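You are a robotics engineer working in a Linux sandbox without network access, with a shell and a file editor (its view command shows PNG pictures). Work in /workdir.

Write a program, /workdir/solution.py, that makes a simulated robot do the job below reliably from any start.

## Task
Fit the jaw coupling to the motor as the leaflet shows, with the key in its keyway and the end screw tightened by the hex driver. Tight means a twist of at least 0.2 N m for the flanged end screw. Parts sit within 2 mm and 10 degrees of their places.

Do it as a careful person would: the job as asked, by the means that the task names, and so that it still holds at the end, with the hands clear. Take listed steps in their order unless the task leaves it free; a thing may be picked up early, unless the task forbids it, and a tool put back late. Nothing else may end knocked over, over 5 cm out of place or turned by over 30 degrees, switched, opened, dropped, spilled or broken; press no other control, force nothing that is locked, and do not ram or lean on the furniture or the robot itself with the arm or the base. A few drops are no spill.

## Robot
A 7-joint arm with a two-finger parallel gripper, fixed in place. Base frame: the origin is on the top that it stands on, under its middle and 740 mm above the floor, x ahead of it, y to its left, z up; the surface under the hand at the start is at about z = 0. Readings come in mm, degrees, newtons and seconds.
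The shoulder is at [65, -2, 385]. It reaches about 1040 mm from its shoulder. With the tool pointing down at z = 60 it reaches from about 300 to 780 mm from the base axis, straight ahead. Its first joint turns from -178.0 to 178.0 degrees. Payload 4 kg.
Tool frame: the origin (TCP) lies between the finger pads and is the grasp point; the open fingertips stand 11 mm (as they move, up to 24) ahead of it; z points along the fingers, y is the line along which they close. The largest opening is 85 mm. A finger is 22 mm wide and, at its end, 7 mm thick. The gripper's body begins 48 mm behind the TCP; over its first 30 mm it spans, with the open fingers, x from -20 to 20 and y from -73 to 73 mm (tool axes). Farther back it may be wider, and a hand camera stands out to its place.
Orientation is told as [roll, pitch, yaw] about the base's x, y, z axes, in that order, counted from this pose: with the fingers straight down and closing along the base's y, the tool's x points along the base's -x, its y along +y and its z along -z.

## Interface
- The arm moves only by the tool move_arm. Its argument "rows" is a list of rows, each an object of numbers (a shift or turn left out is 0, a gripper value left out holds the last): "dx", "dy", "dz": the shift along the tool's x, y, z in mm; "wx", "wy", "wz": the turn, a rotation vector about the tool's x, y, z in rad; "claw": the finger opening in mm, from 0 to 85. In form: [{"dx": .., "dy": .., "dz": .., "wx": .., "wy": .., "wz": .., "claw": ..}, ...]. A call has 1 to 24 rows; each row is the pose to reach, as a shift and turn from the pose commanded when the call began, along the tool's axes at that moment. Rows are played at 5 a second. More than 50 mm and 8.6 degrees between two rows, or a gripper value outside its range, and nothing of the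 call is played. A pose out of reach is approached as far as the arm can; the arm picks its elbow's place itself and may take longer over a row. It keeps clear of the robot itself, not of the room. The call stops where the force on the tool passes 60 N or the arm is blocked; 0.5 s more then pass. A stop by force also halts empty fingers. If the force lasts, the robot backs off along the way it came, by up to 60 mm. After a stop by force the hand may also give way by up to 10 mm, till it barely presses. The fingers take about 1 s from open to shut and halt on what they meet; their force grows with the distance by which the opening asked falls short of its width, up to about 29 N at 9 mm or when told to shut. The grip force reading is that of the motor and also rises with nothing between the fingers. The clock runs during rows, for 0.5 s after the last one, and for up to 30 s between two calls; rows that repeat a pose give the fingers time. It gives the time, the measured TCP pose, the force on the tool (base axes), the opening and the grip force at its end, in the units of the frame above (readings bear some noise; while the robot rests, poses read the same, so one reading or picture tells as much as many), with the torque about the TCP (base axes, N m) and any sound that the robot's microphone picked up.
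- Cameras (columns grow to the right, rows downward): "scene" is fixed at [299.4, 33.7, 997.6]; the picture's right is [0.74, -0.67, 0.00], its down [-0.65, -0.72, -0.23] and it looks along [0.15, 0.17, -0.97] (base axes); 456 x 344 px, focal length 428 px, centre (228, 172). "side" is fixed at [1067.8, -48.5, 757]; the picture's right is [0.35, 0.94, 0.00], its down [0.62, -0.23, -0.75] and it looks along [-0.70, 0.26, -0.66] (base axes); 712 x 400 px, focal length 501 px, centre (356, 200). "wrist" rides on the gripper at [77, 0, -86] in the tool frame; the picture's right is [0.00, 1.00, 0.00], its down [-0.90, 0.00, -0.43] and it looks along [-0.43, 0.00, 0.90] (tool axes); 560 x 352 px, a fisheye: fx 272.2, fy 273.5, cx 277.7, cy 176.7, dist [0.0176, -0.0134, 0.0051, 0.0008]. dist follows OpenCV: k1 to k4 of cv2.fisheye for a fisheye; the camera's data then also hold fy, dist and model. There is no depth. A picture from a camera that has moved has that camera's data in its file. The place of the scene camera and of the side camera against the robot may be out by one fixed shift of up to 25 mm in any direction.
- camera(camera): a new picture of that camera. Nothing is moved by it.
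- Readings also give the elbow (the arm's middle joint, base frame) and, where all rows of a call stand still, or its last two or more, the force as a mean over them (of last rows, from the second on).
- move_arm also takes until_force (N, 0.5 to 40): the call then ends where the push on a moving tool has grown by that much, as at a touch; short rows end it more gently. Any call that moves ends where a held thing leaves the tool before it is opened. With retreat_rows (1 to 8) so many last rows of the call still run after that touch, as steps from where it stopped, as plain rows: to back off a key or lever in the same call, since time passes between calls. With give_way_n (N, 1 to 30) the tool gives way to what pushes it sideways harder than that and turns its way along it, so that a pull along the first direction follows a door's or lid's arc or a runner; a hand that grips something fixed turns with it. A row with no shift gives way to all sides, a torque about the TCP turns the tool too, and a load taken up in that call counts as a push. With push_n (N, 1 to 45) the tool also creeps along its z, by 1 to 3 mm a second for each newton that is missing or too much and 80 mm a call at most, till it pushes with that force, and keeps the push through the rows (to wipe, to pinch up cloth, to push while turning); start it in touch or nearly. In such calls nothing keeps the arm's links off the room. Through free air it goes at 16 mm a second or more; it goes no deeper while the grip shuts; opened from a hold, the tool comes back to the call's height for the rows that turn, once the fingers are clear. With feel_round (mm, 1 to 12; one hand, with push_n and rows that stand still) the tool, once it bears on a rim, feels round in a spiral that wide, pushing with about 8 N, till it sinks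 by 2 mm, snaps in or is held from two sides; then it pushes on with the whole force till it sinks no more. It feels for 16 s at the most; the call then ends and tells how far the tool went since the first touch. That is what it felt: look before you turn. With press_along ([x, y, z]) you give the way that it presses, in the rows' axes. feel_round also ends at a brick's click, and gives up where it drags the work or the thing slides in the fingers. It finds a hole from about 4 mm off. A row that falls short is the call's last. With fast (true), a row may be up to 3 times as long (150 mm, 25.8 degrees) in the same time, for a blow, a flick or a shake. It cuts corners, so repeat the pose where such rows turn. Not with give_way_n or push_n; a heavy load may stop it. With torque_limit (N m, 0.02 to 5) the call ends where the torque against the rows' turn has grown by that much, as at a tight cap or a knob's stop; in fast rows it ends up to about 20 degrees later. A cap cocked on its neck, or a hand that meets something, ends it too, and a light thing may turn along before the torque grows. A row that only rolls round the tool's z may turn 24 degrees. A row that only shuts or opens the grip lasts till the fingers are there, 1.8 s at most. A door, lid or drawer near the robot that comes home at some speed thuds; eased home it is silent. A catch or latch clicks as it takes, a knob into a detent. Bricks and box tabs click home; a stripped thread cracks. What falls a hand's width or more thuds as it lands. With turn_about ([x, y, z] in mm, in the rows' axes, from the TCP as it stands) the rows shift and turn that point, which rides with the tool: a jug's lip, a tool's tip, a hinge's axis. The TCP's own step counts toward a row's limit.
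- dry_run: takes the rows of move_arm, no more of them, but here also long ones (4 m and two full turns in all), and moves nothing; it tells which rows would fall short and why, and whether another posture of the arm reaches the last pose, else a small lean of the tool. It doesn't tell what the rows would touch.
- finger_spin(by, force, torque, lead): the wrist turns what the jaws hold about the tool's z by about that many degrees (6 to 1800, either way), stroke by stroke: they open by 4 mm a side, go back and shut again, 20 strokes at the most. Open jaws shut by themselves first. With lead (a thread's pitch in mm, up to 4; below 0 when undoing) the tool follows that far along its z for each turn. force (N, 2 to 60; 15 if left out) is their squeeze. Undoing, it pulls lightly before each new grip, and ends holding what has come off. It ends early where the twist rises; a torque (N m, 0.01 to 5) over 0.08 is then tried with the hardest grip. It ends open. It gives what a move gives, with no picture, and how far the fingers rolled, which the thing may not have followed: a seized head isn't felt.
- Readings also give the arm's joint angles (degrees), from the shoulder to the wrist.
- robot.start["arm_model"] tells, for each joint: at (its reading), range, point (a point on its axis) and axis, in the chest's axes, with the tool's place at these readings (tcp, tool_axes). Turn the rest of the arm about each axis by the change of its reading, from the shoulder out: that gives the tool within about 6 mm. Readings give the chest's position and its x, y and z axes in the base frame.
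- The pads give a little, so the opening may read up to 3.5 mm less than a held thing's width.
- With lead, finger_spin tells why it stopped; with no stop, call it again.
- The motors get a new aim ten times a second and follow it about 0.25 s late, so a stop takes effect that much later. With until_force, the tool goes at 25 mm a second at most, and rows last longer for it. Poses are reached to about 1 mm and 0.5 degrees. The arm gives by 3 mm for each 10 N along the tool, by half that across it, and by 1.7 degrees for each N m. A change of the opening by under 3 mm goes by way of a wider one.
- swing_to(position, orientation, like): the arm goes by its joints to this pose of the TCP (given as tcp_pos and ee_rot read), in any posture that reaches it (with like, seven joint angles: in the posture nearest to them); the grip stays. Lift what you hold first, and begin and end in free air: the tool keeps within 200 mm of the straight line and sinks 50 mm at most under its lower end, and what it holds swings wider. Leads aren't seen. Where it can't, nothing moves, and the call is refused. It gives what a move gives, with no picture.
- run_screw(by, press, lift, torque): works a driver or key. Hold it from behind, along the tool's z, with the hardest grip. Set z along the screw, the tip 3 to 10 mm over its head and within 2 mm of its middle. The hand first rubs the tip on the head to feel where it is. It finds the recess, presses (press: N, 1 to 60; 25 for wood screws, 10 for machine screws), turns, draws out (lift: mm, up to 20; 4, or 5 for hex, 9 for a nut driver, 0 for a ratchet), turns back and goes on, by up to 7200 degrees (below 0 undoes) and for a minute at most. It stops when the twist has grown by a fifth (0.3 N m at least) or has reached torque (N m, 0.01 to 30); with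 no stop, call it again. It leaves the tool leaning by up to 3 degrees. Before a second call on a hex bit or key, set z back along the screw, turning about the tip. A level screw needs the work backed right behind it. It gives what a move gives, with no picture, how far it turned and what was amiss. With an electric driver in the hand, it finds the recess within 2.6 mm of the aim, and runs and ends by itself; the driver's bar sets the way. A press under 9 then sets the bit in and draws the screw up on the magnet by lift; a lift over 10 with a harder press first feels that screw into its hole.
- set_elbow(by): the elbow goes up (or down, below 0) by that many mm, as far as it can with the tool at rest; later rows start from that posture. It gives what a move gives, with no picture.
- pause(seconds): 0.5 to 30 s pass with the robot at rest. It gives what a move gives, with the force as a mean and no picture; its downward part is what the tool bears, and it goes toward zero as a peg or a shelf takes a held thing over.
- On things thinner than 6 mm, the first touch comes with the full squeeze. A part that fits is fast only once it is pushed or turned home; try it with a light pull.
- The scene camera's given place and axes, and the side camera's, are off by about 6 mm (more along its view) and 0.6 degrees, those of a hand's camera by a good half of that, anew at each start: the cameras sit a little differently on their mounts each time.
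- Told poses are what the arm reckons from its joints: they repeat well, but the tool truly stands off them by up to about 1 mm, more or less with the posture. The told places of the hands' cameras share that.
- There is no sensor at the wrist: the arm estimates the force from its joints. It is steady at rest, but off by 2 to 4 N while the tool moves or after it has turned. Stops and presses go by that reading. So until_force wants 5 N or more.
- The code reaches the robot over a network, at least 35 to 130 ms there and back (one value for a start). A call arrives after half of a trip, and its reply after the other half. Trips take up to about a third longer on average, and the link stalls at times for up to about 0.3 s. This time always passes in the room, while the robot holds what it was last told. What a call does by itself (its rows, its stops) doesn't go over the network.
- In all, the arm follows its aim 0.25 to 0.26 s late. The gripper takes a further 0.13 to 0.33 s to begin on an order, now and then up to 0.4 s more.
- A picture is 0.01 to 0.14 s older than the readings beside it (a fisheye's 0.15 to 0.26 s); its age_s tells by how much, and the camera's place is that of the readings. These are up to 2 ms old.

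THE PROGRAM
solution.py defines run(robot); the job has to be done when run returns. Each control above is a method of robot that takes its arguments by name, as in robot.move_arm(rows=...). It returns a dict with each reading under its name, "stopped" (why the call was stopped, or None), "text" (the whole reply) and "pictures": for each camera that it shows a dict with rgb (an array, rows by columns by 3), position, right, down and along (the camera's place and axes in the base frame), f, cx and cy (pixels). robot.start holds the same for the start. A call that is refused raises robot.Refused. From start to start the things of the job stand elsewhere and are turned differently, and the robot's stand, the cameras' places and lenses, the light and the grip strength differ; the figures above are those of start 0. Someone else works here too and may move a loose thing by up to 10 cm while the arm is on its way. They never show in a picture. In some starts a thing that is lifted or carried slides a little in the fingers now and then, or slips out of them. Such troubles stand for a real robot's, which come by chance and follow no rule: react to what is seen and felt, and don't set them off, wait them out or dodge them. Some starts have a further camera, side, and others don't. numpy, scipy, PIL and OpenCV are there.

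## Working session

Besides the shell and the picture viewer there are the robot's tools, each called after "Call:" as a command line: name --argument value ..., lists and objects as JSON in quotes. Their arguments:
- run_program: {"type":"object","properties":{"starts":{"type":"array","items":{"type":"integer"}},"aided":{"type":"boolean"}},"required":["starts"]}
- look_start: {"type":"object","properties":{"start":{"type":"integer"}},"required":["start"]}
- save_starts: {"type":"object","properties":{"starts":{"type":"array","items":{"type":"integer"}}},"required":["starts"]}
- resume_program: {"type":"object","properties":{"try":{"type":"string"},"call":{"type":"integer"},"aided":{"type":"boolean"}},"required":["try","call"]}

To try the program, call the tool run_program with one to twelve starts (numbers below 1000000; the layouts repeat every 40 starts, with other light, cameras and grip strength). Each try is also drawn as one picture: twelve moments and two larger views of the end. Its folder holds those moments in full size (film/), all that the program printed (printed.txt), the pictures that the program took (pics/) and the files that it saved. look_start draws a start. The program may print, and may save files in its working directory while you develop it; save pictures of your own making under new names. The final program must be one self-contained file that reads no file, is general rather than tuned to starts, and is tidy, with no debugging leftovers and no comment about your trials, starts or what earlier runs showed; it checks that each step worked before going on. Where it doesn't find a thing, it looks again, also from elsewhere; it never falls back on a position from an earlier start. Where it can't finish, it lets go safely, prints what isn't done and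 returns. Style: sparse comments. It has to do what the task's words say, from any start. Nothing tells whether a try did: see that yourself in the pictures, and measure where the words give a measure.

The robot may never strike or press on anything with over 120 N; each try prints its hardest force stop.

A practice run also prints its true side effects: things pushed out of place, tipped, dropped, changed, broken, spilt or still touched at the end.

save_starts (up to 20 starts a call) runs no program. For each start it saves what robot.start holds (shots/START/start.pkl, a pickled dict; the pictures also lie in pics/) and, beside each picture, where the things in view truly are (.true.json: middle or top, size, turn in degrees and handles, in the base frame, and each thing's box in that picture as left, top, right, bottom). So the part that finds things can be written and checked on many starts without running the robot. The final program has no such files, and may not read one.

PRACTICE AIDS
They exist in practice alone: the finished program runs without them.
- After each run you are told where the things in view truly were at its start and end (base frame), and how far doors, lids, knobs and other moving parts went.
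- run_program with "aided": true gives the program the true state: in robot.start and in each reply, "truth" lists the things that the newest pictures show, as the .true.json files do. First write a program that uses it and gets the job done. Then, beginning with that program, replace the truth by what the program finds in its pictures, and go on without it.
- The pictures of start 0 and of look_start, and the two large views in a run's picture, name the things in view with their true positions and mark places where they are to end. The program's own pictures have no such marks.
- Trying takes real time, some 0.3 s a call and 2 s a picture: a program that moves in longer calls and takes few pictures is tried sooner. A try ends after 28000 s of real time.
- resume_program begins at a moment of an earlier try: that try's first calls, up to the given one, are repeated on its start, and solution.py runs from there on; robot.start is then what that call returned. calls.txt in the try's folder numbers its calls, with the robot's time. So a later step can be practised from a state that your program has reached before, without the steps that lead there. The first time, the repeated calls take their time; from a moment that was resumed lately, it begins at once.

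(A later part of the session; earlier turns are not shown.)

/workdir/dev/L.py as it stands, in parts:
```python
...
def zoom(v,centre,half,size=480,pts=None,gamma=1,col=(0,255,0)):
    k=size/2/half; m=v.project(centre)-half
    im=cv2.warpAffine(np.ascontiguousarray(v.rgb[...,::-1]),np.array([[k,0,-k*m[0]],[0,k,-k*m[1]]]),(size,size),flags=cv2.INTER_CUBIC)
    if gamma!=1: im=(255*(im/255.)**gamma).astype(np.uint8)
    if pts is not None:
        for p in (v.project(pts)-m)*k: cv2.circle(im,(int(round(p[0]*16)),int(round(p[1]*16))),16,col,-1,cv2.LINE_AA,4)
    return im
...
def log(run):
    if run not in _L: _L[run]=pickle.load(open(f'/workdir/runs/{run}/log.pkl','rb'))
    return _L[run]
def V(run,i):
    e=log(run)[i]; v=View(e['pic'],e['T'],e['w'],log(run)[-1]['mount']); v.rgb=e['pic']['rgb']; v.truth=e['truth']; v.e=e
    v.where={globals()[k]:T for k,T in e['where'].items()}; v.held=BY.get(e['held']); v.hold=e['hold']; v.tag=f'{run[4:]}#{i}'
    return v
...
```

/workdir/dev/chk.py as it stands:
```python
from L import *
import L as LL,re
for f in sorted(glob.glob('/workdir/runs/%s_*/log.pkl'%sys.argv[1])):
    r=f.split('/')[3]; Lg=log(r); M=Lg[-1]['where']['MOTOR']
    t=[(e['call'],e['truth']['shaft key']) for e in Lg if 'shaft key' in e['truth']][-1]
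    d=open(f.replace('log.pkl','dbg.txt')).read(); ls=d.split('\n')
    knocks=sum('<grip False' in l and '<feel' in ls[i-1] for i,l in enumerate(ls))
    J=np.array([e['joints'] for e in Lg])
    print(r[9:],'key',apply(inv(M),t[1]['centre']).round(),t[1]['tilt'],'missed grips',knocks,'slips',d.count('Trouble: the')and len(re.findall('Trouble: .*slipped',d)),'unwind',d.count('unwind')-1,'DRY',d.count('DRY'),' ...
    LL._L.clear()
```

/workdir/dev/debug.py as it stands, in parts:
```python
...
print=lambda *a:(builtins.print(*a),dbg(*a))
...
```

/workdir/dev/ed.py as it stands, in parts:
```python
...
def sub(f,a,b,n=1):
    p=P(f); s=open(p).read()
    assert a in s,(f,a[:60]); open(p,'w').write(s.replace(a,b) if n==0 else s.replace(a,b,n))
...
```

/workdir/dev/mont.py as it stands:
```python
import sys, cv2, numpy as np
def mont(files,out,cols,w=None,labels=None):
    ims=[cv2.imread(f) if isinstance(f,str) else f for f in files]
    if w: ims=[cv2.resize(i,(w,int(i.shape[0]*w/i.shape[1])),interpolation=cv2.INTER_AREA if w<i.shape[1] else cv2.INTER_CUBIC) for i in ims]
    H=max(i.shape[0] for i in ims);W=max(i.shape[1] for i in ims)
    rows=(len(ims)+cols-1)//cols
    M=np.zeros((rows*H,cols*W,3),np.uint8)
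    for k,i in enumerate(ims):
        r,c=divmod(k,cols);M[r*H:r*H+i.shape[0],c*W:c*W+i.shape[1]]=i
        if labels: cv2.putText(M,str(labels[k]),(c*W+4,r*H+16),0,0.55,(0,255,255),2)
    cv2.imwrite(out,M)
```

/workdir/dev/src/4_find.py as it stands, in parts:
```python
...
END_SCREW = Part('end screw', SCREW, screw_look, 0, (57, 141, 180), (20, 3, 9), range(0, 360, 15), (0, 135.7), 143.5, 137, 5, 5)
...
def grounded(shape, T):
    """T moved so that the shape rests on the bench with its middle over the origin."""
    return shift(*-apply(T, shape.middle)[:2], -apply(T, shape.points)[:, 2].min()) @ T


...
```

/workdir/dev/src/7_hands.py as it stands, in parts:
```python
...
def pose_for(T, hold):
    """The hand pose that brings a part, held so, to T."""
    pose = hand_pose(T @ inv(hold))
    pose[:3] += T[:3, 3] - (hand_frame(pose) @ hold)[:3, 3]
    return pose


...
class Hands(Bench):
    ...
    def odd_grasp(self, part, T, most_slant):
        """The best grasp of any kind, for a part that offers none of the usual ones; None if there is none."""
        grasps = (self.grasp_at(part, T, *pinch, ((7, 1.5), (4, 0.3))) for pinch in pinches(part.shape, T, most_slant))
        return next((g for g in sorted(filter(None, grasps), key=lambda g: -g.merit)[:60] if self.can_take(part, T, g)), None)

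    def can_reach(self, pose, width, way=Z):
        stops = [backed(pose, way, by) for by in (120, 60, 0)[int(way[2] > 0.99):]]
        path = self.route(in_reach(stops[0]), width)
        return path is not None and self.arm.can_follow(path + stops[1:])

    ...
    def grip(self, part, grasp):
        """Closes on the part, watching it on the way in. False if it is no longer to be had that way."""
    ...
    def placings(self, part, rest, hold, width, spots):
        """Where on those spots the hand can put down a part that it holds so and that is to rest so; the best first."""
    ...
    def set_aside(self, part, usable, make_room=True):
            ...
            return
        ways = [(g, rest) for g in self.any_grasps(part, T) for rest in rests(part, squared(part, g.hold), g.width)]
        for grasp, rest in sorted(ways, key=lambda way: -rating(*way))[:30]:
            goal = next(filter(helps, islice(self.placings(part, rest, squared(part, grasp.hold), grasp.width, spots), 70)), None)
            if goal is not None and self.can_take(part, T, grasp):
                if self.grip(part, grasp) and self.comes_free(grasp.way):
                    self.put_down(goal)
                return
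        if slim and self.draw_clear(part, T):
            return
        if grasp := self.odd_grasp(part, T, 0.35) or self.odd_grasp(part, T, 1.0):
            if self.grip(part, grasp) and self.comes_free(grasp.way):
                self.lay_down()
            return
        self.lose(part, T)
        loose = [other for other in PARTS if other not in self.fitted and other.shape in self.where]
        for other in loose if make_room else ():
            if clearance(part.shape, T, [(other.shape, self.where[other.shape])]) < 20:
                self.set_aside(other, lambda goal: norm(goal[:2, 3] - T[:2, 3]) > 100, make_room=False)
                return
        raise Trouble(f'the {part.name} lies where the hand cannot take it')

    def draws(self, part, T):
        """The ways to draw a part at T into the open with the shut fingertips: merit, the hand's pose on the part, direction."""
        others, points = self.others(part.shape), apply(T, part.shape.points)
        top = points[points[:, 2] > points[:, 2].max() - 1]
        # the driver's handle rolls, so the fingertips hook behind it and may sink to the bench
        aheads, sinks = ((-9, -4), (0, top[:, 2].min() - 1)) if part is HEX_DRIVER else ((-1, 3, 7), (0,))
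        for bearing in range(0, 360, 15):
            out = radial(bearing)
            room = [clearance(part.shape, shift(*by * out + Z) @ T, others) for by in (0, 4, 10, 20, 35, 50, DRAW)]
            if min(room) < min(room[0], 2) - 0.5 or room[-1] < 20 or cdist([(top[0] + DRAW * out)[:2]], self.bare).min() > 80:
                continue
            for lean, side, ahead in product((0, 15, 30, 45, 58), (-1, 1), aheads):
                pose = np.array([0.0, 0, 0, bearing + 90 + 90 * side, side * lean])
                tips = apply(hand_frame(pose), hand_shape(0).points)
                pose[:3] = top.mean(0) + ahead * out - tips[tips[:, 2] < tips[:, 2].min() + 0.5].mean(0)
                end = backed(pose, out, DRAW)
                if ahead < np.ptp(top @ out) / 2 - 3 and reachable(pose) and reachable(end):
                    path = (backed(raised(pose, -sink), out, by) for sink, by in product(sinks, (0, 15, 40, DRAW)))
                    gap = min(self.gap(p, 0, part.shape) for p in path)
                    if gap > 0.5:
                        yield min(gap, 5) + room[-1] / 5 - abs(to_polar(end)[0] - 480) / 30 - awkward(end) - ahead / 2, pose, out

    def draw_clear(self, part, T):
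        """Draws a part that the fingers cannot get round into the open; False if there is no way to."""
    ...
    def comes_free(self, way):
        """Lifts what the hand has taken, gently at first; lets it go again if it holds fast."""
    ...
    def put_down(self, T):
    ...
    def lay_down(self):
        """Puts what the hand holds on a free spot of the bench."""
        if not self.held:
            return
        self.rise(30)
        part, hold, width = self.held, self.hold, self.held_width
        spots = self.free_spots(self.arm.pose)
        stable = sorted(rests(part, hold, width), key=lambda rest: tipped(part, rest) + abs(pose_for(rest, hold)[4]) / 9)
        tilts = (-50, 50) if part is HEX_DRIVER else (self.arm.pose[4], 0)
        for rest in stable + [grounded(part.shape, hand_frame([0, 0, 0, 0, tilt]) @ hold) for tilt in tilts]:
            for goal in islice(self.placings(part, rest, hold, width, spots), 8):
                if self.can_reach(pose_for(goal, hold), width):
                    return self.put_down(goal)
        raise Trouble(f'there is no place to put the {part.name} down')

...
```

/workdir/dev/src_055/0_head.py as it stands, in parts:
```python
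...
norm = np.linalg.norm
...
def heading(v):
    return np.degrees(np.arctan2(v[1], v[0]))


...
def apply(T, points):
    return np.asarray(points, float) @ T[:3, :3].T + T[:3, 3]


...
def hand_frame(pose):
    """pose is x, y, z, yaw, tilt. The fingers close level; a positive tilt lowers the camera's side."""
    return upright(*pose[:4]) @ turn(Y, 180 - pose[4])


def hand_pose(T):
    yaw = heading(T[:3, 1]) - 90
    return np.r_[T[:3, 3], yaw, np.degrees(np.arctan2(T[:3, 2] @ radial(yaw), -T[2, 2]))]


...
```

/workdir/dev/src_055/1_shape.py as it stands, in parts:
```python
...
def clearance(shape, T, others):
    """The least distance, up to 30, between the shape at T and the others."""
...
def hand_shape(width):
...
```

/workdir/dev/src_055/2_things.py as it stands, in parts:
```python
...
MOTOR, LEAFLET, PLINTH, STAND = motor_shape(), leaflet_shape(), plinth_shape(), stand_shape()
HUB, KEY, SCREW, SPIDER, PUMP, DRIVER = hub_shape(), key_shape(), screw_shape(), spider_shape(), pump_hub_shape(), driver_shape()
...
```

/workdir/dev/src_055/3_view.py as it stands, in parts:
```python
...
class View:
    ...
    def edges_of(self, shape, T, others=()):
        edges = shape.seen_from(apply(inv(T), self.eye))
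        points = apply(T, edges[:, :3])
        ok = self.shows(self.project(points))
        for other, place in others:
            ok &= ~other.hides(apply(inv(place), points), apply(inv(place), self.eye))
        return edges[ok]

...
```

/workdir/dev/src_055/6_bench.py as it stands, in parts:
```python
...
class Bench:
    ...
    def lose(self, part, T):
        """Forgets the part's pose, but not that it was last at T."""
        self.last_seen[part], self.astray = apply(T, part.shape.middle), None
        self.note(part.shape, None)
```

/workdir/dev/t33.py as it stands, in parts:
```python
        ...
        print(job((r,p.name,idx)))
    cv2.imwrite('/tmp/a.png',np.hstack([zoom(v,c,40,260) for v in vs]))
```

Call:
run_program --starts '[2364,2404,1000,2139,2236,2185]' --aided true

```text
start 2364: the program ran to its end; ended at 952 s after 691 calls; force stops 0; side effects: wc driver is still touched; picture: runs/058_start2364/film.png
truly, at the start (base frame, mm): motor hub middle [331.0, 406.0, 20.0], turned 173.0 degrees; shaft key middle [402.0, 549.0, 12.0], turned 105.0 degrees; coupling spider middle [117.0, 580.0, 8.0], turned -113.0 degrees; pump hub middle [77.0, 432.0, 20.0], turned -167.0 degrees; flanged end screw middle [408.0, 657.0, 11.0], turned -72.0 degrees
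truly, at the end (base frame, mm): motor hub middle [331.0, 406.0, 20.0], turned 173.0 degrees; shaft key middle [399.0, 561.0, 3.0], turned 106.0 degrees; coupling spider middle [117.0, 580.0, 8.0], turned -113.0 degrees; pump hub middle [77.0, 432.0, 20.0], turned -167.0 degrees; flanged end screw middle [411.0, 315.0, 11.0], turned 90.0 degrees; hex driver middle [460.0, 495.0, 61.0], turned -150.0 degrees; parts block middle [450.0, 666.0, 17.0], turned 47.0 degrees
Trouble: the end screw could not be picked up.
Trouble: the end screw slipped out of the fingers.
Trouble: the end screw slipped out of the fingers.

start 2404: the program ran to its end; ended at 467 s after 380 calls; force stops 0; side effects: wc driver is still touched; picture: runs/058_start2404/film.png
truly, at the start (base frame, mm): motor hub middle [331.0, 406.0, 20.0], turned 173.0 degrees; coupling spider middle [117.0, 580.0, 8.0], turned -113.0 degrees; pump hub middle [77.0, 432.0, 20.0], turned -167.0 degrees; flanged end screw middle [408.0, 657.0, 11.0], turned -72.0 degrees
truly, at the end (base frame, mm): motor hub middle [331.0, 406.0, 20.0], turned 173.0 degrees; shaft key middle [402.0, 549.0, 12.0], turned 105.0 degrees; coupling spider middle [117.0, 580.0, 8.0], turned -113.0 degrees; pump hub middle [77.0, 432.0, 20.0], turned -167.0 degrees; flanged end screw middle [545.0, 546.0, 8.0], turned -118.0 degrees; hex driver middle [608.0, 557.0, 62.0], turned 152.0 degrees; parts block middle [450.0, 665.0, 17.0], turned 47.0 degrees
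Trouble: the end screw slipped out of the fingers.

start 1000: the program ran to its end; ended at 496 s after 376 calls; force stops 0; side effects: wc driver is still touched; picture: runs/058_start1000/film.png
truly, at the start (base frame, mm): motor hub middle [679.0, 181.0, 20.0], turned -7.0 degrees; coupling spider middle [467.0, 309.0, 8.0], turned -19.0 degrees; pump hub middle [264.0, 246.0, 20.0], turned -143.0 degrees; flanged end screw middle [749.0, 365.0, 11.0], turned -80.0 degrees; leaflet middle [440.0, 540.0, 133.0], turned -5.0 degrees
truly, at the end (base frame, mm): motor hub middle [679.0, 181.0, 20.0], turned -7.0 degrees; pump hub middle [264.0, 246.0, 20.0], turned -143.0 degrees; flanged end screw middle [708.0, 79.0, 8.0], turned -142.0 degrees; hex driver middle [701.0, -80.0, 62.0], turned 2.0 degrees; parts block middle [811.0, 231.0, 17.0], turned -15.0 degrees

start 2139: the program ran to its end; ended at 373 s after 307 calls; force stops 0; side effects: wc driver is still touched; picture: runs/058_start2139/film.png
truly, at the start (base frame, mm): motor hub middle [414.0, 41.0, 20.0], turned -70.0 degrees; coupling spider middle [422.0, 136.0, 8.0], turned 173.0 degrees; pump hub middle [346.0, 173.0, 20.0], turned 173.0 degrees; flanged end screw middle [794.0, 160.0, 11.0], turned -48.0 degrees; leaflet middle [673.0, 353.0, 133.0], turned 19.0 degrees
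truly, at the end (base frame, mm): motor hub middle [414.0, 41.0, 20.0], turned -70.0 degrees; shaft key middle [684.0, 84.0, 12.0], turned 134.0 degrees; coupling spider middle [422.0, 136.0, 8.0], turned 173.0 degrees; pump hub middle [346.0, 173.0, 20.0], turned 173.0 degrees; flanged end screw middle [703.0, -89.0, 11.0], turned 0.0 degrees; hex driver middle [653.0, -48.0, 61.0], turned -93.0 degrees; parts block middle [810.0, 50.0, 17.0], turned -14.0 degrees; leaflet middle [673.0, 353.0, 133.0], turned 19.0 degrees
Trouble: the end screw slipped out of the fingers.

start 2236: the program ran to its end; ended at 440 s after 338 calls; force stops 0; side effects: wc driver is still touched; picture: runs/058_start2236/film.png
truly, at the start (base frame, mm): motor hub middle [406.0, 395.0, 20.0], turned -75.0 degrees; shaft key middle [575.0, 128.0, 12.0], turned 152.0 degrees; coupling spider middle [565.0, 388.0, 8.0], turned -160.0 degrees; pump hub middle [295.0, 360.0, 20.0], turned -129.0 degrees; flanged end screw middle [708.0, 311.0, 11.0], turned 130.0 degrees; leaflet middle [416.0, 567.0, 133.0], turned 5.0 degrees
truly, at the end (base frame, mm): motor hub middle [406.0, 395.0, 20.0], turned -75.0 degrees; shaft key middle [575.0, 128.0, 12.0], turned 152.0 degrees; coupling spider middle [565.0, 388.0, 8.0], turned -160.0 degrees; pump hub middle [295.0, 360.0, 20.0], turned -129.0 degrees; flanged end screw middle [620.0, 60.0, 11.0], turned 89.0 degrees; hex driver middle [699.0, -60.0, 61.0], turned 0.0 degrees; parts block middle [734.0, 164.0, 17.0], turned 27.0 degrees

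start 2185: the program ran to its end; ended at 250 s after 202 calls; force stops 0; side effects: wc driver is still touched; picture: runs/058_start2185/film.png
truly, at the start (base frame, mm): motor hub middle [661.0, 347.0, 20.0], turned 171.0 degrees; coupling spider middle [502.0, 18.0, 8.0], turned -132.0 degrees; pump hub middle [730.0, 243.0, 20.0], turned 46.0 degrees; flanged end screw middle [434.0, -33.0, 11.0], turned -156.0 degrees; hex driver middle [355.0, 73.0, 71.0], turned -125.0 degrees; parts block middle [386.0, 118.0, 17.0], turned -125.0 degrees
truly, at the end (base frame, mm): motor hub middle [661.0, 347.0, 20.0], turned 171.0 degrees; shaft key middle [537.0, 93.0, 12.0], turned 94.0 degrees; coupling spider middle [502.0, 18.0, 8.0], turned -132.0 degrees; pump hub middle [730.0, 243.0, 20.0], turned 46.0 degrees; flanged end screw middle [434.0, -33.0, 11.0], turned -156.0 degrees; hex driver middle [469.0, 492.0, 61.0], turned 62.0 degrees; parts block middle [386.0, 118.0, 17.0], turned -125.0 degrees
```

```bash
cd /workdir; for s in 2364 2404 1000 2139 2236 2185; do echo == $s; grep -E "CLAW 0|LANE|PUSHED|failed|REGAINED|GAVE|CRASH|draw_clear|odd_grasp|STOP|TROUBLE|<examine|<grip F" runs/058_start$s/dbg.txt | sed 's/  */ /g; s/array//g' | cut -c1-120 | head -28; done
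```

```text
== 2364
 123 149 CLAW 0 -> 0.0 [ 407.9 659.7 44.5 -120.07 -8. ] [ 0.6 -3. -3. ]
 125 151 <grip False polar [745. 62. 104. -2. -8.] w 16.0/16
 137 165 <examine #31 True err[-0.9 -0.4 0.5] yaw0 tilt 57/56
 143 183 <draw_clear (True, ([708., 66., 109., -51., -15.]))
 155 196 <examine #34 True err[-1.8 -0.6 0.5] yaw0 tilt 57/56
 162 215 <draw_clear (True, ([711., 66., 105., -51., -15.]))
 174 228 <examine #37 True err[-1.8 -1. 0.5] yaw0 tilt 57/56
 181 247 <draw_clear (True, ([706., 67., 107., -52., -15.]))
 193 260 <examine #40 True err[-1.7 -0.9 0.4] yaw0 tilt 57/56
 200 279 <draw_clear (True, ([709., 67., 105., -52., -16.]))
 212 292 <examine #43 True err[-1.5 -0.6 0.3] yaw0 tilt 57/56
 219 311 <draw_clear (True, ([704., 67., 105., -52., -15.]))
 231 324 <examine #46 True err[-1.6 -0.2 0.5] yaw0 tilt 141/141
 247 342 CLAW 0 -> 4.8 [ 367.4 660.9 35.2 -154.7 -14.9] [-2.6 0.3 5.4]
 250 346 <grip False polar [728. 65. 96. -40. -15.] w 30.8/31
 262 359 <examine #52 True err[-1.4 -0.4 0.2] yaw0 tilt 180/180
 269 366 <grip False polar [740. 64. 87. 56. -15.] w 30.8/31
 281 382 <examine #57 True err[-1.3 -1.5 0.3] yaw0 tilt 180/180
 297 399 CLAW 0 -> 23.1 [350.1 621.1 28.7 -30.17 -15. ] [-0.5 0.7 0.5]
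 325 436 CLAW 0 -> 22.4 [ 413.6 356.2 25.6 -137.41 -45.4 ] [-0.1 1.3 -0.2]
 328 439 STOP move_arm stopped in row 3: the held thing left the tool; the commanded pose is now the measured one [414.2
 329 440 TROUBLE in put_down the end screw slipped out of the fingers
 342 456 <examine #67 True err[-0.7 -0.4 0.9] yaw0 tilt 141/141
 358 474 CLAW 0 -> 22.8 [ 408.7 348.8 25.9 -136.96 -45.1 ] [-1.5 -1.2 -1.7]
 383 510 CLAW 0 -> 23.1 [ 387.5 312.5 31.7 -158.93 -15. ] [1.3 1.2 1.5]
 389 519 STOP move_arm stopped in row 10: the held thing left the tool; the commanded pose is now the measured one [422.
 389 519 TROUBLE in feel the end screw slipped out of the fingers
 402 534 <examine #78 True err[-1.3 -0.5 0.5] yaw0 tilt 57/56
== 2404
 126 143 CLAW 0 -> 9.7 [ 408.9 660. 44.7 -119.97 -8.1 ] [ 0. -1.7 0.2]
 150 171 <grip False polar [647. 51. 103. -6. -0.] w 31.7/32
 162 184 <examine #35 True err[-0.4 -0.2 0.7] yaw0 tilt 141/141
 180 203 CLAW 0 -> 24.0 [ 470.2 559.9 29. -141.33 -14.6 ] [0.3 0. 0.4]
 182 205 TROUBLE in set_aside the end screw slipped out of the fingers
 183 206 STOP move_arm stopped in row 1: the held thing left the tool; the commanded pose is now the measured one [470.3
 197 226 <examine #41 True err[-0.3 0.7 0.3] yaw0 tilt 57/56
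 213 245 CLAW 0 -> 23.1 [ 493. 583.6 32.3 -140.15 -15.4 ] [ 0.3 0.1 -0.8]
 241 282 CLAW 0 -> 9.9 [ 437. 449.1 43.3 -135.1 0.4] [-0.7 0.7 -1.1]
 274 320 CLAW 0 -> 23.1 [487.9 697.4 118. 89.96 27.9 ] [-0.6 -1.1 -0.6]
 287 345 LANE 50 5.3388553854627805
 303 358 CLAW 0 -> 0.0 [ 516. 433.2 47. -120.3 0. ] [-1.9 -1. 5.3]
 306 363 <grip False polar [629. 44. 107. 16. -0.] w 38.7/39
 318 377 <examine #60 True err[-0.9 -0.1 -0.2] yaw0 tilt 90/90
 333 393 CLAW 0 -> 23.1 [ 514.8 429.8 32.5 -120.1 -0.1] [-0.4 -0.7 -1.1]
 351 430 PUSHED 819.7855125002388 48.13875775853292
 363 444 <examine #67 True err[ 1.1 0.8 -0. ] yaw0 tilt 90/90
 379 466 CLAW 0 -> 23.1 [ 586.9 518.9 26.2 -118.91 -45.7 ] [1.4 0.3 0.3]
 380 467 REGAINED
== 1000
 123 146 CLAW 0 -> 23.1 [ 744.5 362. 37.3 -150.05 -14.3 ] [0.1 0.7 0.3]
 153 180 CLAW 0 -> 9.6 [ 702.4 69.8 43.3 -179.7 0.1] [ 0.2 0.1 -1.5]
 183 214 CLAW 0 -> 23.1 [854.7 217. 117.6 -0.27 27.9 ] [ 0. -1.4 1.7]
 196 239 LANE 0 1.6010194595501346
 213 254 CLAW 0 -> 0.0 [ 681.7 -19. 46.8 -180.4 -0.2] [-0.8 0. 4.2]
 216 257 <grip False polar [622. -2. 107. 1. -0.] w 38.7/39
 228 271 <examine #44 True err[ 0.4 0.1 -0.3] yaw0 tilt 90/90
 244 290 CLAW 0 -> 23.1 [ 677.7 -19.8 32.1 -180.4 0.2] [-0.2 1.1 -0.1]
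 261 325 PUSHED 826.3223213397321 1.8470959943242082
 273 339 <examine #51 True err[ 0.1 -2.8 -0. ] yaw0 tilt 90/90
 279 358 <draw_clear (True, ([766., 3., 108., -3., -30.]))
 291 372 <examine #54 True err[ 0.4 -1.3 -0. ] yaw0 tilt 90/90
 298 392 <draw_clear (True, ([758., 3., 106., -3., -30.]))
 310 406 <examine #57 True err[-0.1 0.9 -0.3] yaw0 tilt 90/90
 316 424 <draw_clear (True, ([695., 0., 108., 45., -15.]))
 328 438 <examine #60 True err[ 0.1 0.1 -0.3] yaw0 tilt 90/90
 347 458 CLAW 0 -> 23.1 [ 733.7 13.3 32.4 -100.7 0.4] [-0.7 0.7 0.5]
 375 494 CLAW 0 -> 23.1 [ 700.3 -35.7 25.9 -269.21 -46.2 ] [-0.3 1.4 -1.8]
 376 496 REGAINED
== 2139
 123 146 CLAW 0 -> 10.1 [ 792.8 158.7 43.9 -165.02 -13.9 ] [-0.7 0.1 -1.1]
 128 152 STOP move_arm stopped in row 7: the held thing left the tool; the commanded pose is now the measured one [701.4
 129 153 TROUBLE in put_down the end screw slipped out of the fingers
 142 167 <examine #31 True err[ 1.5 -0.1 0.3] yaw0 tilt 57/56
 161 187 CLAW 0 -> 23.2 [747.8 -77.6 32.9 -71.6 -0.2] [ 1.7 -0.2 -2.3]
 187 222 CLAW 0 -> 10.1 [ 703.5 -89.8 43.1 -195. 0.1] [-0.2 0.8 0.9]
 217 259 CLAW 0 -> 23.2 [854.4 39.7 117.8 -29.76 21.9 ] [-1.2 -0.5 -1.3]
 230 283 LANE -8 5.183864890753627
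 247 298 CLAW 0 -> 0.0 [ 599.9 -63.4 52.9 -177.3 0. ] [ 0.6 1.2 -0.9]
 249 300 <grip False polar [544. -7. 113. 9. -0.] w 38.8/39
 261 314 <examine #50 True err[ 1. -0.5 -0.3] yaw0 tilt 90/90
 277 332 CLAW 0 -> 23.2 [ 611.8 -61.3 33. -178.1 -0. ] [-1.4 0.6 0.9]
 278 333 away failed the hex driver slipped out of the fingers
 279 334 STOP move_arm stopped in row 1: the held thing left the tool; the commanded pose is now the measured one [613.8
 293 354 <examine #56 True err[ 0.5 -0.5 -0.3] yaw0 tilt 90/90
 306 372 CLAW 0 -> 23.2 [ 608.5 -46. 26. -183.37 -45.9 ] [ 1.6 1.8 -0.6]
 307 373 REGAINED
== 2236
 123 146 CLAW 0 -> 9.0 [ 712. 311.5 44.8 -149.87 -8. ] [-0.6 -1.4 0.4]
 150 180 CLAW 0 -> 9.0 [ 621. 58.4 43.7 -180. -0.2] [ 1.3 0.3 -0.5]
 179 211 CLAW 0 -> 23.7 [ 778.6 186.8 120.5 -164.92 -9.9 ] [-0.4 0.1 0.4]
 192 230 LANE 0 1.6237112179422204
 196 233 <grip False polar [624. 4. 215. -3. -0.] w 39.0/39
 208 246 <examine #42 True err[ 0.7 1.3 -0.3] yaw0 tilt 90/90
 224 264 CLAW 0 -> 23.0 [ 729.7 36.5 32. -178.1 0.2] [ 1.2 -0.6 2.2]
 241 299 PUSHED 840.423531327277 1.856726689687349
 253 315 <examine #49 True err[ 0.1 -1.5 0. ] yaw0 tilt 90/90
 261 335 <draw_clear (True, ([786., 3., 106., -3., -31.]))
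 273 349 <examine #52 True err[ 0.3 1.6 -0. ] yaw0 tilt 90/90
 279 368 <draw_clear (True, ([707., 3., 107., -3., -15.]))
 291 381 <examine #55 True err[ 0.5 -1.1 -0. ] yaw0 tilt 90/90
 309 402 CLAW 0 -> 23.0 [748.4 32.6 33.1 -85.3 0. ] [ 1.2 -0.1 -1.6]
 337 438 CLAW 0 -> 23.0 [699.7 -16.8 26.2 89.84 -45.8 ] [1.1 0.1 0.7]
 338 440 REGAINED
== 2185
 123 144 CLAW 0 -> 23.8 [ 351.8 72. 119. -165. 0.1] [-1.3 -0.4 0.5]
 135 164 LANE 50 5.763015533753912
 139 166 <grip False polar [363. 37. 203. 53. 0.] w 38.9/39
 151 181 <examine #33 True err[-1.3 -3.4 0.1] yaw0 tilt 90/90
 167 198 CLAW 0 -> 23.1 [367.1 244.9 31.9 -94.5 0.1] [ 0.1 -0.6 -0.4]
 169 204 TROUBLE in put_down the hex driver slipped out of the fingers
 169 204 away failed the hex driver slipped out of the fingers
 170 204 STOP move_arm stopped in row 1: the held thing left the tool; the commanded pose is now the measured one [446.8
 184 227 <examine #39 True err[-0.3 -1. -0.2] yaw0 tilt 90/90
 201 249 CLAW 0 -> 23.1 [ 431.3 511.4 26.7 -208.27 -46. ] [0. 1.1 1. ]
 202 250 REGAINED
```

```bash
cd /workdir/dev; sed -n '/<survey/,/<examine/p' ../runs/058_start2364/dbg.txt | sed 's/  */ /g; s/array//g' | cut -c1-200 | head -12; sed -n '/<survey/,/CLAW 0/p' ../runs/058_start2404/dbg.txt | sed 's/  */ /g; s/array//g' | cut -c1-200 | head; python3 - <<'E'
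from L import *
ims=[]
for run,idx in (('058_start2364',(27,28)),('058_start2404',(27,28))):
    Lg=log(run)
    for i in idx:
        v=V(run,i); e=Lg[i]; t=e['truth']['flanged end screw']; T=e['where']['SCREW']
        print(run,i,hand_pose(e['T']),e['w'],t['centre'],T[:3,3],'stand',e['where']['STAND'][:3,3],e['truth']['parts block']['centre'])
        ims.append(zoom(v,apply(T,18*Z),50,400,np.vstack([apply(T,v.edges_of(SCREW,T)[:,:3])]),0.6))
cv2.imwrite('/tmp/a.png',np.vstack([np.hstack(ims[:2]),np.hstack(ims[2:])]))
E
```

```text
 107 128 <survey mount [-2.05 -0.71 -2.89 0.03 0.17 -0.06] motor [238.9 537.4 0. ] y45 motor hub [330.2 405.7 0.2] y172; pump hub [ 75.5 431.5 0.2] y72; spider [115. 579.4 0.3] y7; end screw [406.5 65
 107 128 set_aside end screw 
 111 137 <follow #26 True err[ 0.6 -1.3 0.2] yaw0 tilt 0/0
 114 140 <follow #27 True err[ 0.7 -1.3 0.3] yaw0 tilt 0/0
 116 144 <feel False left [-0.22 -0.51 -1.27] foot F [ 2.1 0. -0.2]
 123 149 CLAW 0 -> 0.0 [ 407.9 659.7 44.5 -120.07 -8. ] [ 0.6 -3. -3. ]
 124 150 CLAW 16 -> 16.0 [ 407.8 659.7 44.4 -120.07 -8. ] [ 0.6 -3.2 -2.9]
 125 151 <grip False polar [745. 62. 104. -2. -8.] w 16.0/16
 125 151 search end screw
 137 165 <examine #31 True err[-0.9 -0.4 0.5] yaw0 tilt 57/56
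 107 120 <survey mount [ 0.78 0.76 -3.48 -0.1 0.54 0.35] motor [240.1 537.4 0. ] y45 motor hub [331.3 405.6 0.4] y173; pump hub [ 76.8 431.8 0.1] y74; spider [116.3 579.7 0.2] y7; end screw [408. 657.
 107 120 set_aside end screw 
 111 129 <follow #26 True err[-0.3 -0.5 0.2] yaw0 tilt 0/0
 114 131 <follow #27 True err[-0.2 -0.5 0.3] yaw0 tilt 0/0
 119 138 <feel False left [-0.05 0.48 -0.25] foot F [-1. -1.1 0.9]
 126 143 CLAW 0 -> 9.7 [ 408.9 660. 44.7 -119.97 -8.1 ] [ 0. -1.7 0.2]
058_start2364 27 [ 407.8   659.4   104.3  -120.07   -8.  ] 16.0 [408.0, 657.0, 11.0] [406.56 657.13  -0.06] stand [486.96 706.4    0.  ] [450.0, 666.0, 17.0]
058_start2364 28 [ 407.9   659.2    43.8  -120.04   -8.2 ] 16.0 [408.0, 657.0, 11.0] [406.48 657.02   0.04] stand [486.96 706.4    0.  ] [450.0, 666.0, 17.0]
058_start2404 27 [ 408.9   660.9   104.6  -119.89   -7.8 ] 16.1 [408.0, 657.0, 11.0] [407.77 657.52  -0.03] stand [488.37 706.04   0.  ] [450.0, 666.0, 17.0]
058_start2404 28 [ 409.    660.2    44.2  -119.89   -7.9 ] 16.1 [408.0, 657.0, 11.0] [407.71 657.43   0.02] stand [488.37 706.04   0.  ] [450.0, 666.0, 17.0]
```

View /tmp/a.png

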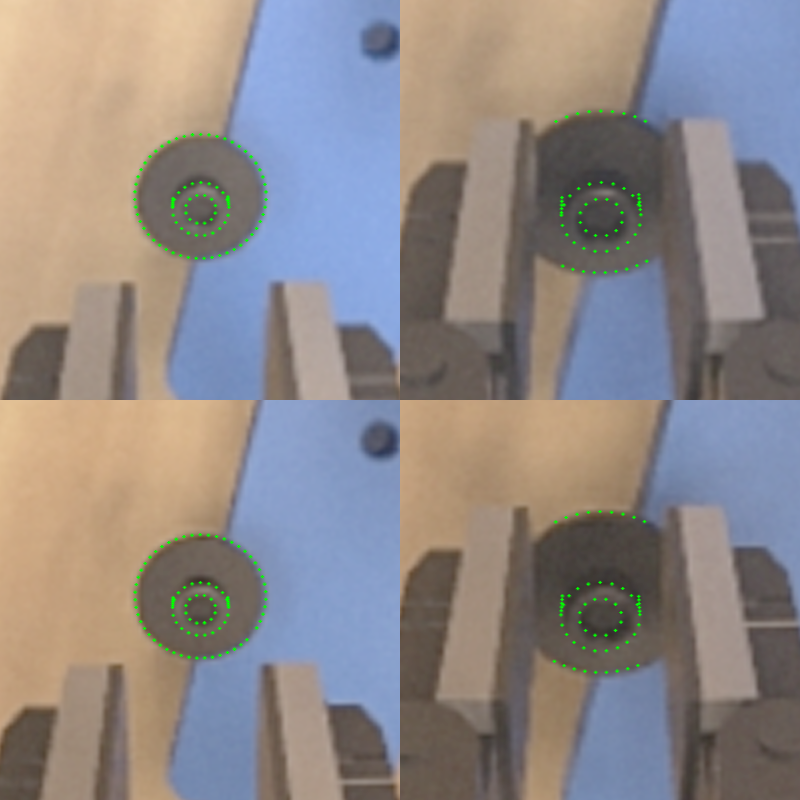

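```bash
cd /workdir/dev; cat > p5.py <<'E'
from ed import *
sub('7_hands','''        if slim and self.draw_clear(part, T):
            return
        if grasp := self.odd_grasp(part, T, 0.35) or self.odd_grasp(part, T, 1.0):
            if self.grip(part, grasp) and self.comes_free(grasp.way):
                self.lay_down()
            return
''','''        if part is END_SCREW and self.move_anyhow(part, T, 0.35):
            return
        if slim and self.draw_clear(part, T) or any(self.move_anyhow(part, T, slant) for slant in (0.35, 1.0)):
            return
''')
sub('7_hands','''    def draws(self, part, T):''','''    def move_anyhow(self, part, T, most_slant):
        """Takes the part to a free spot by a grasp of any kind; False if there is none."""
        grasp = self.odd_grasp(part, T, most_slant)
        if grasp and self.grip(part, grasp) and self.comes_free(grasp.way):
            self.lay_down()
        return grasp is not None

    def draws(self, part, T):''')
sub('7_hands','''        for rest in stable + [grounded(part.shape, hand_frame([0, 0, 0, 0, tilt]) @ hold) for tilt in tilts]:
            for goal in islice(self.placings(part, rest, hold, width, spots), 8):
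                if self.can_reach(pose_for(goal, hold), width):
                    return self.put_down(goal)
''','''        for i, rest in enumerate(stable + [grounded(part.shape, hand_frame([0, 0, 0, 0, tilt]) @ hold) for tilt in tilts]):
            for goal in islice(self.placings(part, rest, hold, width, spots), 8):
                if self.can_reach(pose_for(goal, hold), width):
                    self.put_down(goal)
                    if i >= len(stable):
                        self.lose(part, goal)
                    return
''')
E
python3 p5.py; ./mk.sh; grep -n "def set_aside" -A48 src/7_hands.py | tail -26
```

```text
2197 solution.py
293-            if goal is not None and self.can_take(part, T, grasp):
294-                if self.grip(part, grasp) and self.comes_free(grasp.way):
295-                    self.put_down(goal)
296-                return
297-        if part is END_SCREW and self.move_anyhow(part, T, 0.35):
298-            return
299-        if slim and self.draw_clear(part, T) or any(self.move_anyhow(part, T, slant) for slant in (0.35, 1.0)):
300-            return
301-        self.lose(part, T)
302-        loose = [other for other in PARTS if other not in self.fitted and other.shape in self.where]
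303-        for other in loose if make_room else ():
304-            if clearance(part.shape, T, [(other.shape, self.where[other.shape])]) < 20:
305-                self.set_aside(other, lambda goal: norm(goal[:2, 3] - T[:2, 3]) > 100, make_room=False)
306-                return
307-        raise Trouble(f'the {part.name} lies where the hand cannot take it')
308-
309-    def move_anyhow(self, part, T, most_slant):
310-        """Takes the part to a free spot by a grasp of any kind; False if there is none."""
311-        grasp = self.odd_grasp(part, T, most_slant)
312-        if grasp and self.grip(part, grasp) and self.comes_free(grasp.way):
313-            self.lay_down()
314-        return grasp is not None
315-
316-    def draws(self, part, T):
317-        """The ways to draw a part at T into the open with the shut fingertips: merit, the hand's pose on the part, direction."""
318-        others, points = self.others(part.shape), apply(T, part.shape.points)
```

Call:
run_program --starts '[2364,2604,2644,2684]' --aided true

```text
start 2364: the program ran to its end; ended at 1543 s after 1201 calls; force stops 0; side effects: none; picture: runs/059_start2364/film.png
truly, at the start (base frame, mm): motor hub middle [331.0, 406.0, 20.0], turned 173.0 degrees; shaft key middle [402.0, 549.0, 12.0], turned 105.0 degrees; coupling spider middle [117.0, 580.0, 8.0], turned -113.0 degrees; pump hub middle [77.0, 432.0, 20.0], turned -167.0 degrees; flanged end screw middle [408.0, 657.0, 11.0], turned -72.0 degrees
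truly, at the end (base frame, mm): motor hub middle [240.0, 537.0, 139.0], turned 44.0 degrees; shaft key middle [247.0, 531.0, 131.0], turned 135.0 degrees; coupling spider middle [240.0, 537.0, 152.0], turned 165.0 degrees; pump hub middle [-402.0, 562.0, 28.0], turned 121.0 degrees; flanged end screw middle [240.0, 537.0, 141.0], turned 109.0 degrees; leaflet middle [45.0, 816.0, 133.0], turned 46.0 degrees
Trouble: the end screw slipped out of the fingers.
Trouble: the spider slipped out of the fingers.
Trouble: the pump hub slipped out of the fingers.
Trouble: the pump hub lies where the hand cannot take it.
Trouble: the pump hub lies where the hand cannot take it.
Trouble: the pump hub lies where the hand cannot take it.
Trouble: the pump hub lies where the hand cannot take it.
Trouble: the pump hub lies where the hand cannot take it.
Trouble: the pump hub lies where the hand cannot take it.
Not done: fit the pump hub.

start 2604: the program ran to its end; ended at 955 s after 717 calls; force stops 0; side effects: none; picture: runs/059_start2604/film.png
truly, at the start (base frame, mm): motor hub middle [331.0, 406.0, 20.0], turned 173.0 degrees; shaft key middle [402.0, 549.0, 12.0], turned 105.0 degrees; coupling spider middle [117.0, 580.0, 8.0], turned -113.0 degrees; pump hub middle [77.0, 432.0, 20.0], turned -167.0 degrees; flanged end screw middle [408.0, 657.0, 11.0], turned -72.0 degrees; hex driver middle [488.0, 706.0, 71.0], turned 47.0 degrees
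truly, at the end (base frame, mm): motor hub middle [240.0, 538.0, 139.0], turned 45.0 degrees; shaft key middle [247.0, 531.0, 131.0], turned 44.0 degrees; coupling spider middle [240.0, 538.0, 152.0], turned 165.0 degrees; pump hub middle [240.0, 538.0, 165.0], turned 165.0 degrees; flanged end screw middle [240.0, 537.0, 141.0], turned -136.0 degrees; hex driver middle [488.0, 705.0, 71.0], turned 117.0 degrees; parts block middle [451.0, 665.0, 17.0], turned 47.0 degrees; leaflet middle [46.0, 816.0, 133.0], turned 46.0 degrees
The coupling is fitted and the end screw is tight.

start 2644: the program ran to its end; ended at 473 s after 342 calls; force stops 0; side effects: none; picture: runs/059_start2644/film.png
truly, at the start (base frame, mm): motor hub middle [331.0, 406.0, 20.0], turned 173.0 degrees; shaft key middle [402.0, 549.0, 12.0], turned 105.0 degrees; coupling spider middle [117.0, 580.0, 8.0], turned -113.0 degrees; pump hub middle [77.0, 432.0, 20.0], turned -167.0 degrees; flanged end screw middle [408.0, 657.0, 11.0], turned -72.0 degrees
truly, at the end (base frame, mm): motor hub middle [241.0, 537.0, 139.0], turned 45.0 degrees; shaft key middle [247.0, 531.0, 131.0], turned 43.0 degrees; coupling spider middle [117.0, 580.0, 8.0], turned -113.0 degrees; pump hub middle [77.0, 432.0, 20.0], turned -167.0 degrees; flanged end screw middle [419.0, 684.0, 8.0], turned 77.0 degrees; hex driver middle [489.0, 705.0, 71.0], turned 49.0 degrees; parts block middle [453.0, 664.0, 17.0], turned 49.0 degrees
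Trouble: the end screw lies where the hand cannot take it.
Trouble: the end screw lies where the hand cannot take it.
Trouble: the end screw lies where the hand cannot take it.
Trouble: the end screw lies where the hand cannot take it.
Trouble: the end screw lies where the hand cannot take it.
Trouble: the end screw lies where the hand cannot take it.
Not done: put in the end screw; tighten the end screw; put the driver back in its stand; fit the spider; fit the pump hub.

start 2684: the program ran to its end; ended at 1276 s after 1007 calls; force stops 0; side effects: none; picture: runs/059_start2684/film.png
truly, at the start (base frame, mm): motor hub middle [331.0, 406.0, 20.0], turned 173.0 degrees; shaft key middle [402.0, 549.0, 12.0], turned 105.0 degrees; coupling spider middle [117.0, 580.0, 8.0], turned -113.0 degrees; pump hub middle [77.0, 432.0, 20.0], turned -167.0 degrees; flanged end screw middle [408.0, 657.0, 11.0], turned -72.0 degrees
truly, at the end (base frame, mm): motor hub middle [241.0, 538.0, 139.0], turned 43.0 degrees; shaft key middle [247.0, 531.0, 131.0], turned 45.0 degrees; coupling spider middle [241.0, 538.0, 152.0], turned 164.0 degrees; pump hub middle [241.0, 538.0, 165.0], turned 165.0 degrees; flanged end screw middle [240.0, 537.0, 141.0], turned -127.0 degrees; hex driver middle [487.0, 705.0, 71.0], turned 72.0 degrees; parts block middle [450.0, 664.0, 17.0], turned 47.0 degrees; leaflet middle [46.0, 816.0, 133.0], turned 46.0 degrees
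Trouble: the key slipped out of the fingers.
Trouble: the spider slipped out of the fingers.
The coupling is fitted and the end screw is tight.
```

```bash
cd /workdir/dev; python3 chk.py 059; cd ..; for s in 2364 2604 2644 2684; do echo == $s; sed -n '/mount end screw/,/tighten/p' runs/059_start$s/dbg.txt | grep -E "CRASH|draw_clear|odd_grasp|STOP|TROUBLE|<examine|<grip" | sed 's/  */ /g; s/array//g' | cut -c1-110 | head -16; done
```

```text
2364 key [  1. -10. 131.] 0 missed grips 1 slips 3 unwind 0 DRY 1 crash 0 j1 18..94
2604 key [ -0. -10. 131.] 0 missed grips 0 slips 0 unwind 0 DRY 0 crash 0 j1 27..84
2644 key [  0.  -9. 131.] 0 missed grips 1 slips 0 unwind 0 DRY 0 crash 0 j1 26..82
2684 key [ -1.  -9. 131.] 0 missed grips 0 slips 2 unwind 1 DRY 0 crash 0 j1 4..89
== 2364
 240 285 <grip True polar [746. 62. 45. -3. -8.] w 8.3/16
 268 317 <grip True polar [643. 55. 43. 5. -0.] w 8.8/32
 274 322 STOP move_arm stopped in row 4: the held thing left the tool; the commanded pose is now the measured 
 275 323 TROUBLE in insert the end screw slipped out of the fingers
 288 337 <examine #57 True err[-0.2 -0.8 0.4] yaw0 tilt 57/56
 304 355 <grip True polar [685. 55. 32. 71. -0.] w 23.1/40
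 333 393 <grip False polar [650. 54. 102. 6. -0.] w 32.0/32
 345 407 <examine #67 True err[-0.5 -0.6 0.6] yaw0 tilt 57/56
 358 423 <grip True polar [635. 53. 32. 44. -15.] w 23.1/40
 387 462 <grip True polar [590. 53. 43. -8. 0.] w 10.0/32
== 2604
 248 298 <grip True polar [747. 62. 45. -2. -8.] w 8.4/16
 276 330 <grip True polar [640. 55. 43. 6. -0.] w 8.7/32
== 2644
 229 290 STOP move_arm stopped in row 1: the held thing left the tool; the commanded pose is now the measured 
 231 293 <grip False polar [746. 62. 104. -2. -8.] w 15.8/16
 243 307 <examine #51 True err[-0.6 0.2 0.5] yaw0 tilt 57/56
 244 307 <odd_grasp (0.35, ([769., 62., 35., 48., -45.]), 18, 2)
 262 331 <grip False polar [751. 60. 160. 49. -46.] w 26.1/25
 274 348 <examine #57 True err[0.2 0.5 0.6] yaw0 tilt 57/56
 274 348 <draw_clear (False, ([693., 62., 159., 80., 12.]))
 274 348 <odd_grasp (0.35, None, None, None)
 274 348 <draw_clear (False, ([693., 62., 159., 80., 12.]))
 274 348 <odd_grasp (0.35, None, None, None)
 274 348 <odd_grasp (1.0, None, None, None)
 274 348 TROUBLE in set_aside the end screw lies where the hand cannot take it
 287 371 <examine #60 True err[0.3 0.2 0.7] yaw0 tilt 57/56
 287 371 <draw_clear (False, ([694., 63., 158., 80., 12.]))
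 287 371 <odd_grasp (0.35, None, None, None)
 287 371 <draw_clear (False, ([694., 63., 158., 80., 12.]))
== 2684
 285 347 <grip True polar [748. 62. 45. -2. -8.] w 9.6/32
 313 379 <grip True polar [645. 55. 43. 5. -0.] w 8.4/32
```

```bash
cd /workdir/dev; python3 - <<'E'
from L import *
for run in ('059_start2604','059_start2684'):
    Lg=log(run); last=None
    for i,e in enumerate(Lg):
        t=e['truth'].get('leaflet')
        if t:
            c=np.array(t['centre'])
            if last is not None and norm(c-last[1])>1.2:
                print(run,last[0],'->',i,last[1],c)
                for k in range(last[0],i+1): print('  ',k,Lg[k]['ctx'],hand_pose(Lg[k]['T']).round(),Lg[k]['w'],round(clearance(hand_shape(round(Lg[k]['w'])),Lg[k]['T'],[(LEAFLET,Lg[k]['where']['LEAFLET'])])))
            last=i,c
    print('est',Lg[-1]['where']['LEAFLET'][:3,3],heading(Lg[-1]['where']['LEAFLET'][:3,0]))
E
```

```text
est [ 44.87 817.36   0.  ] 45.75763350347855
est [ 45.95 816.74   0.  ] 45.87620278880205
```

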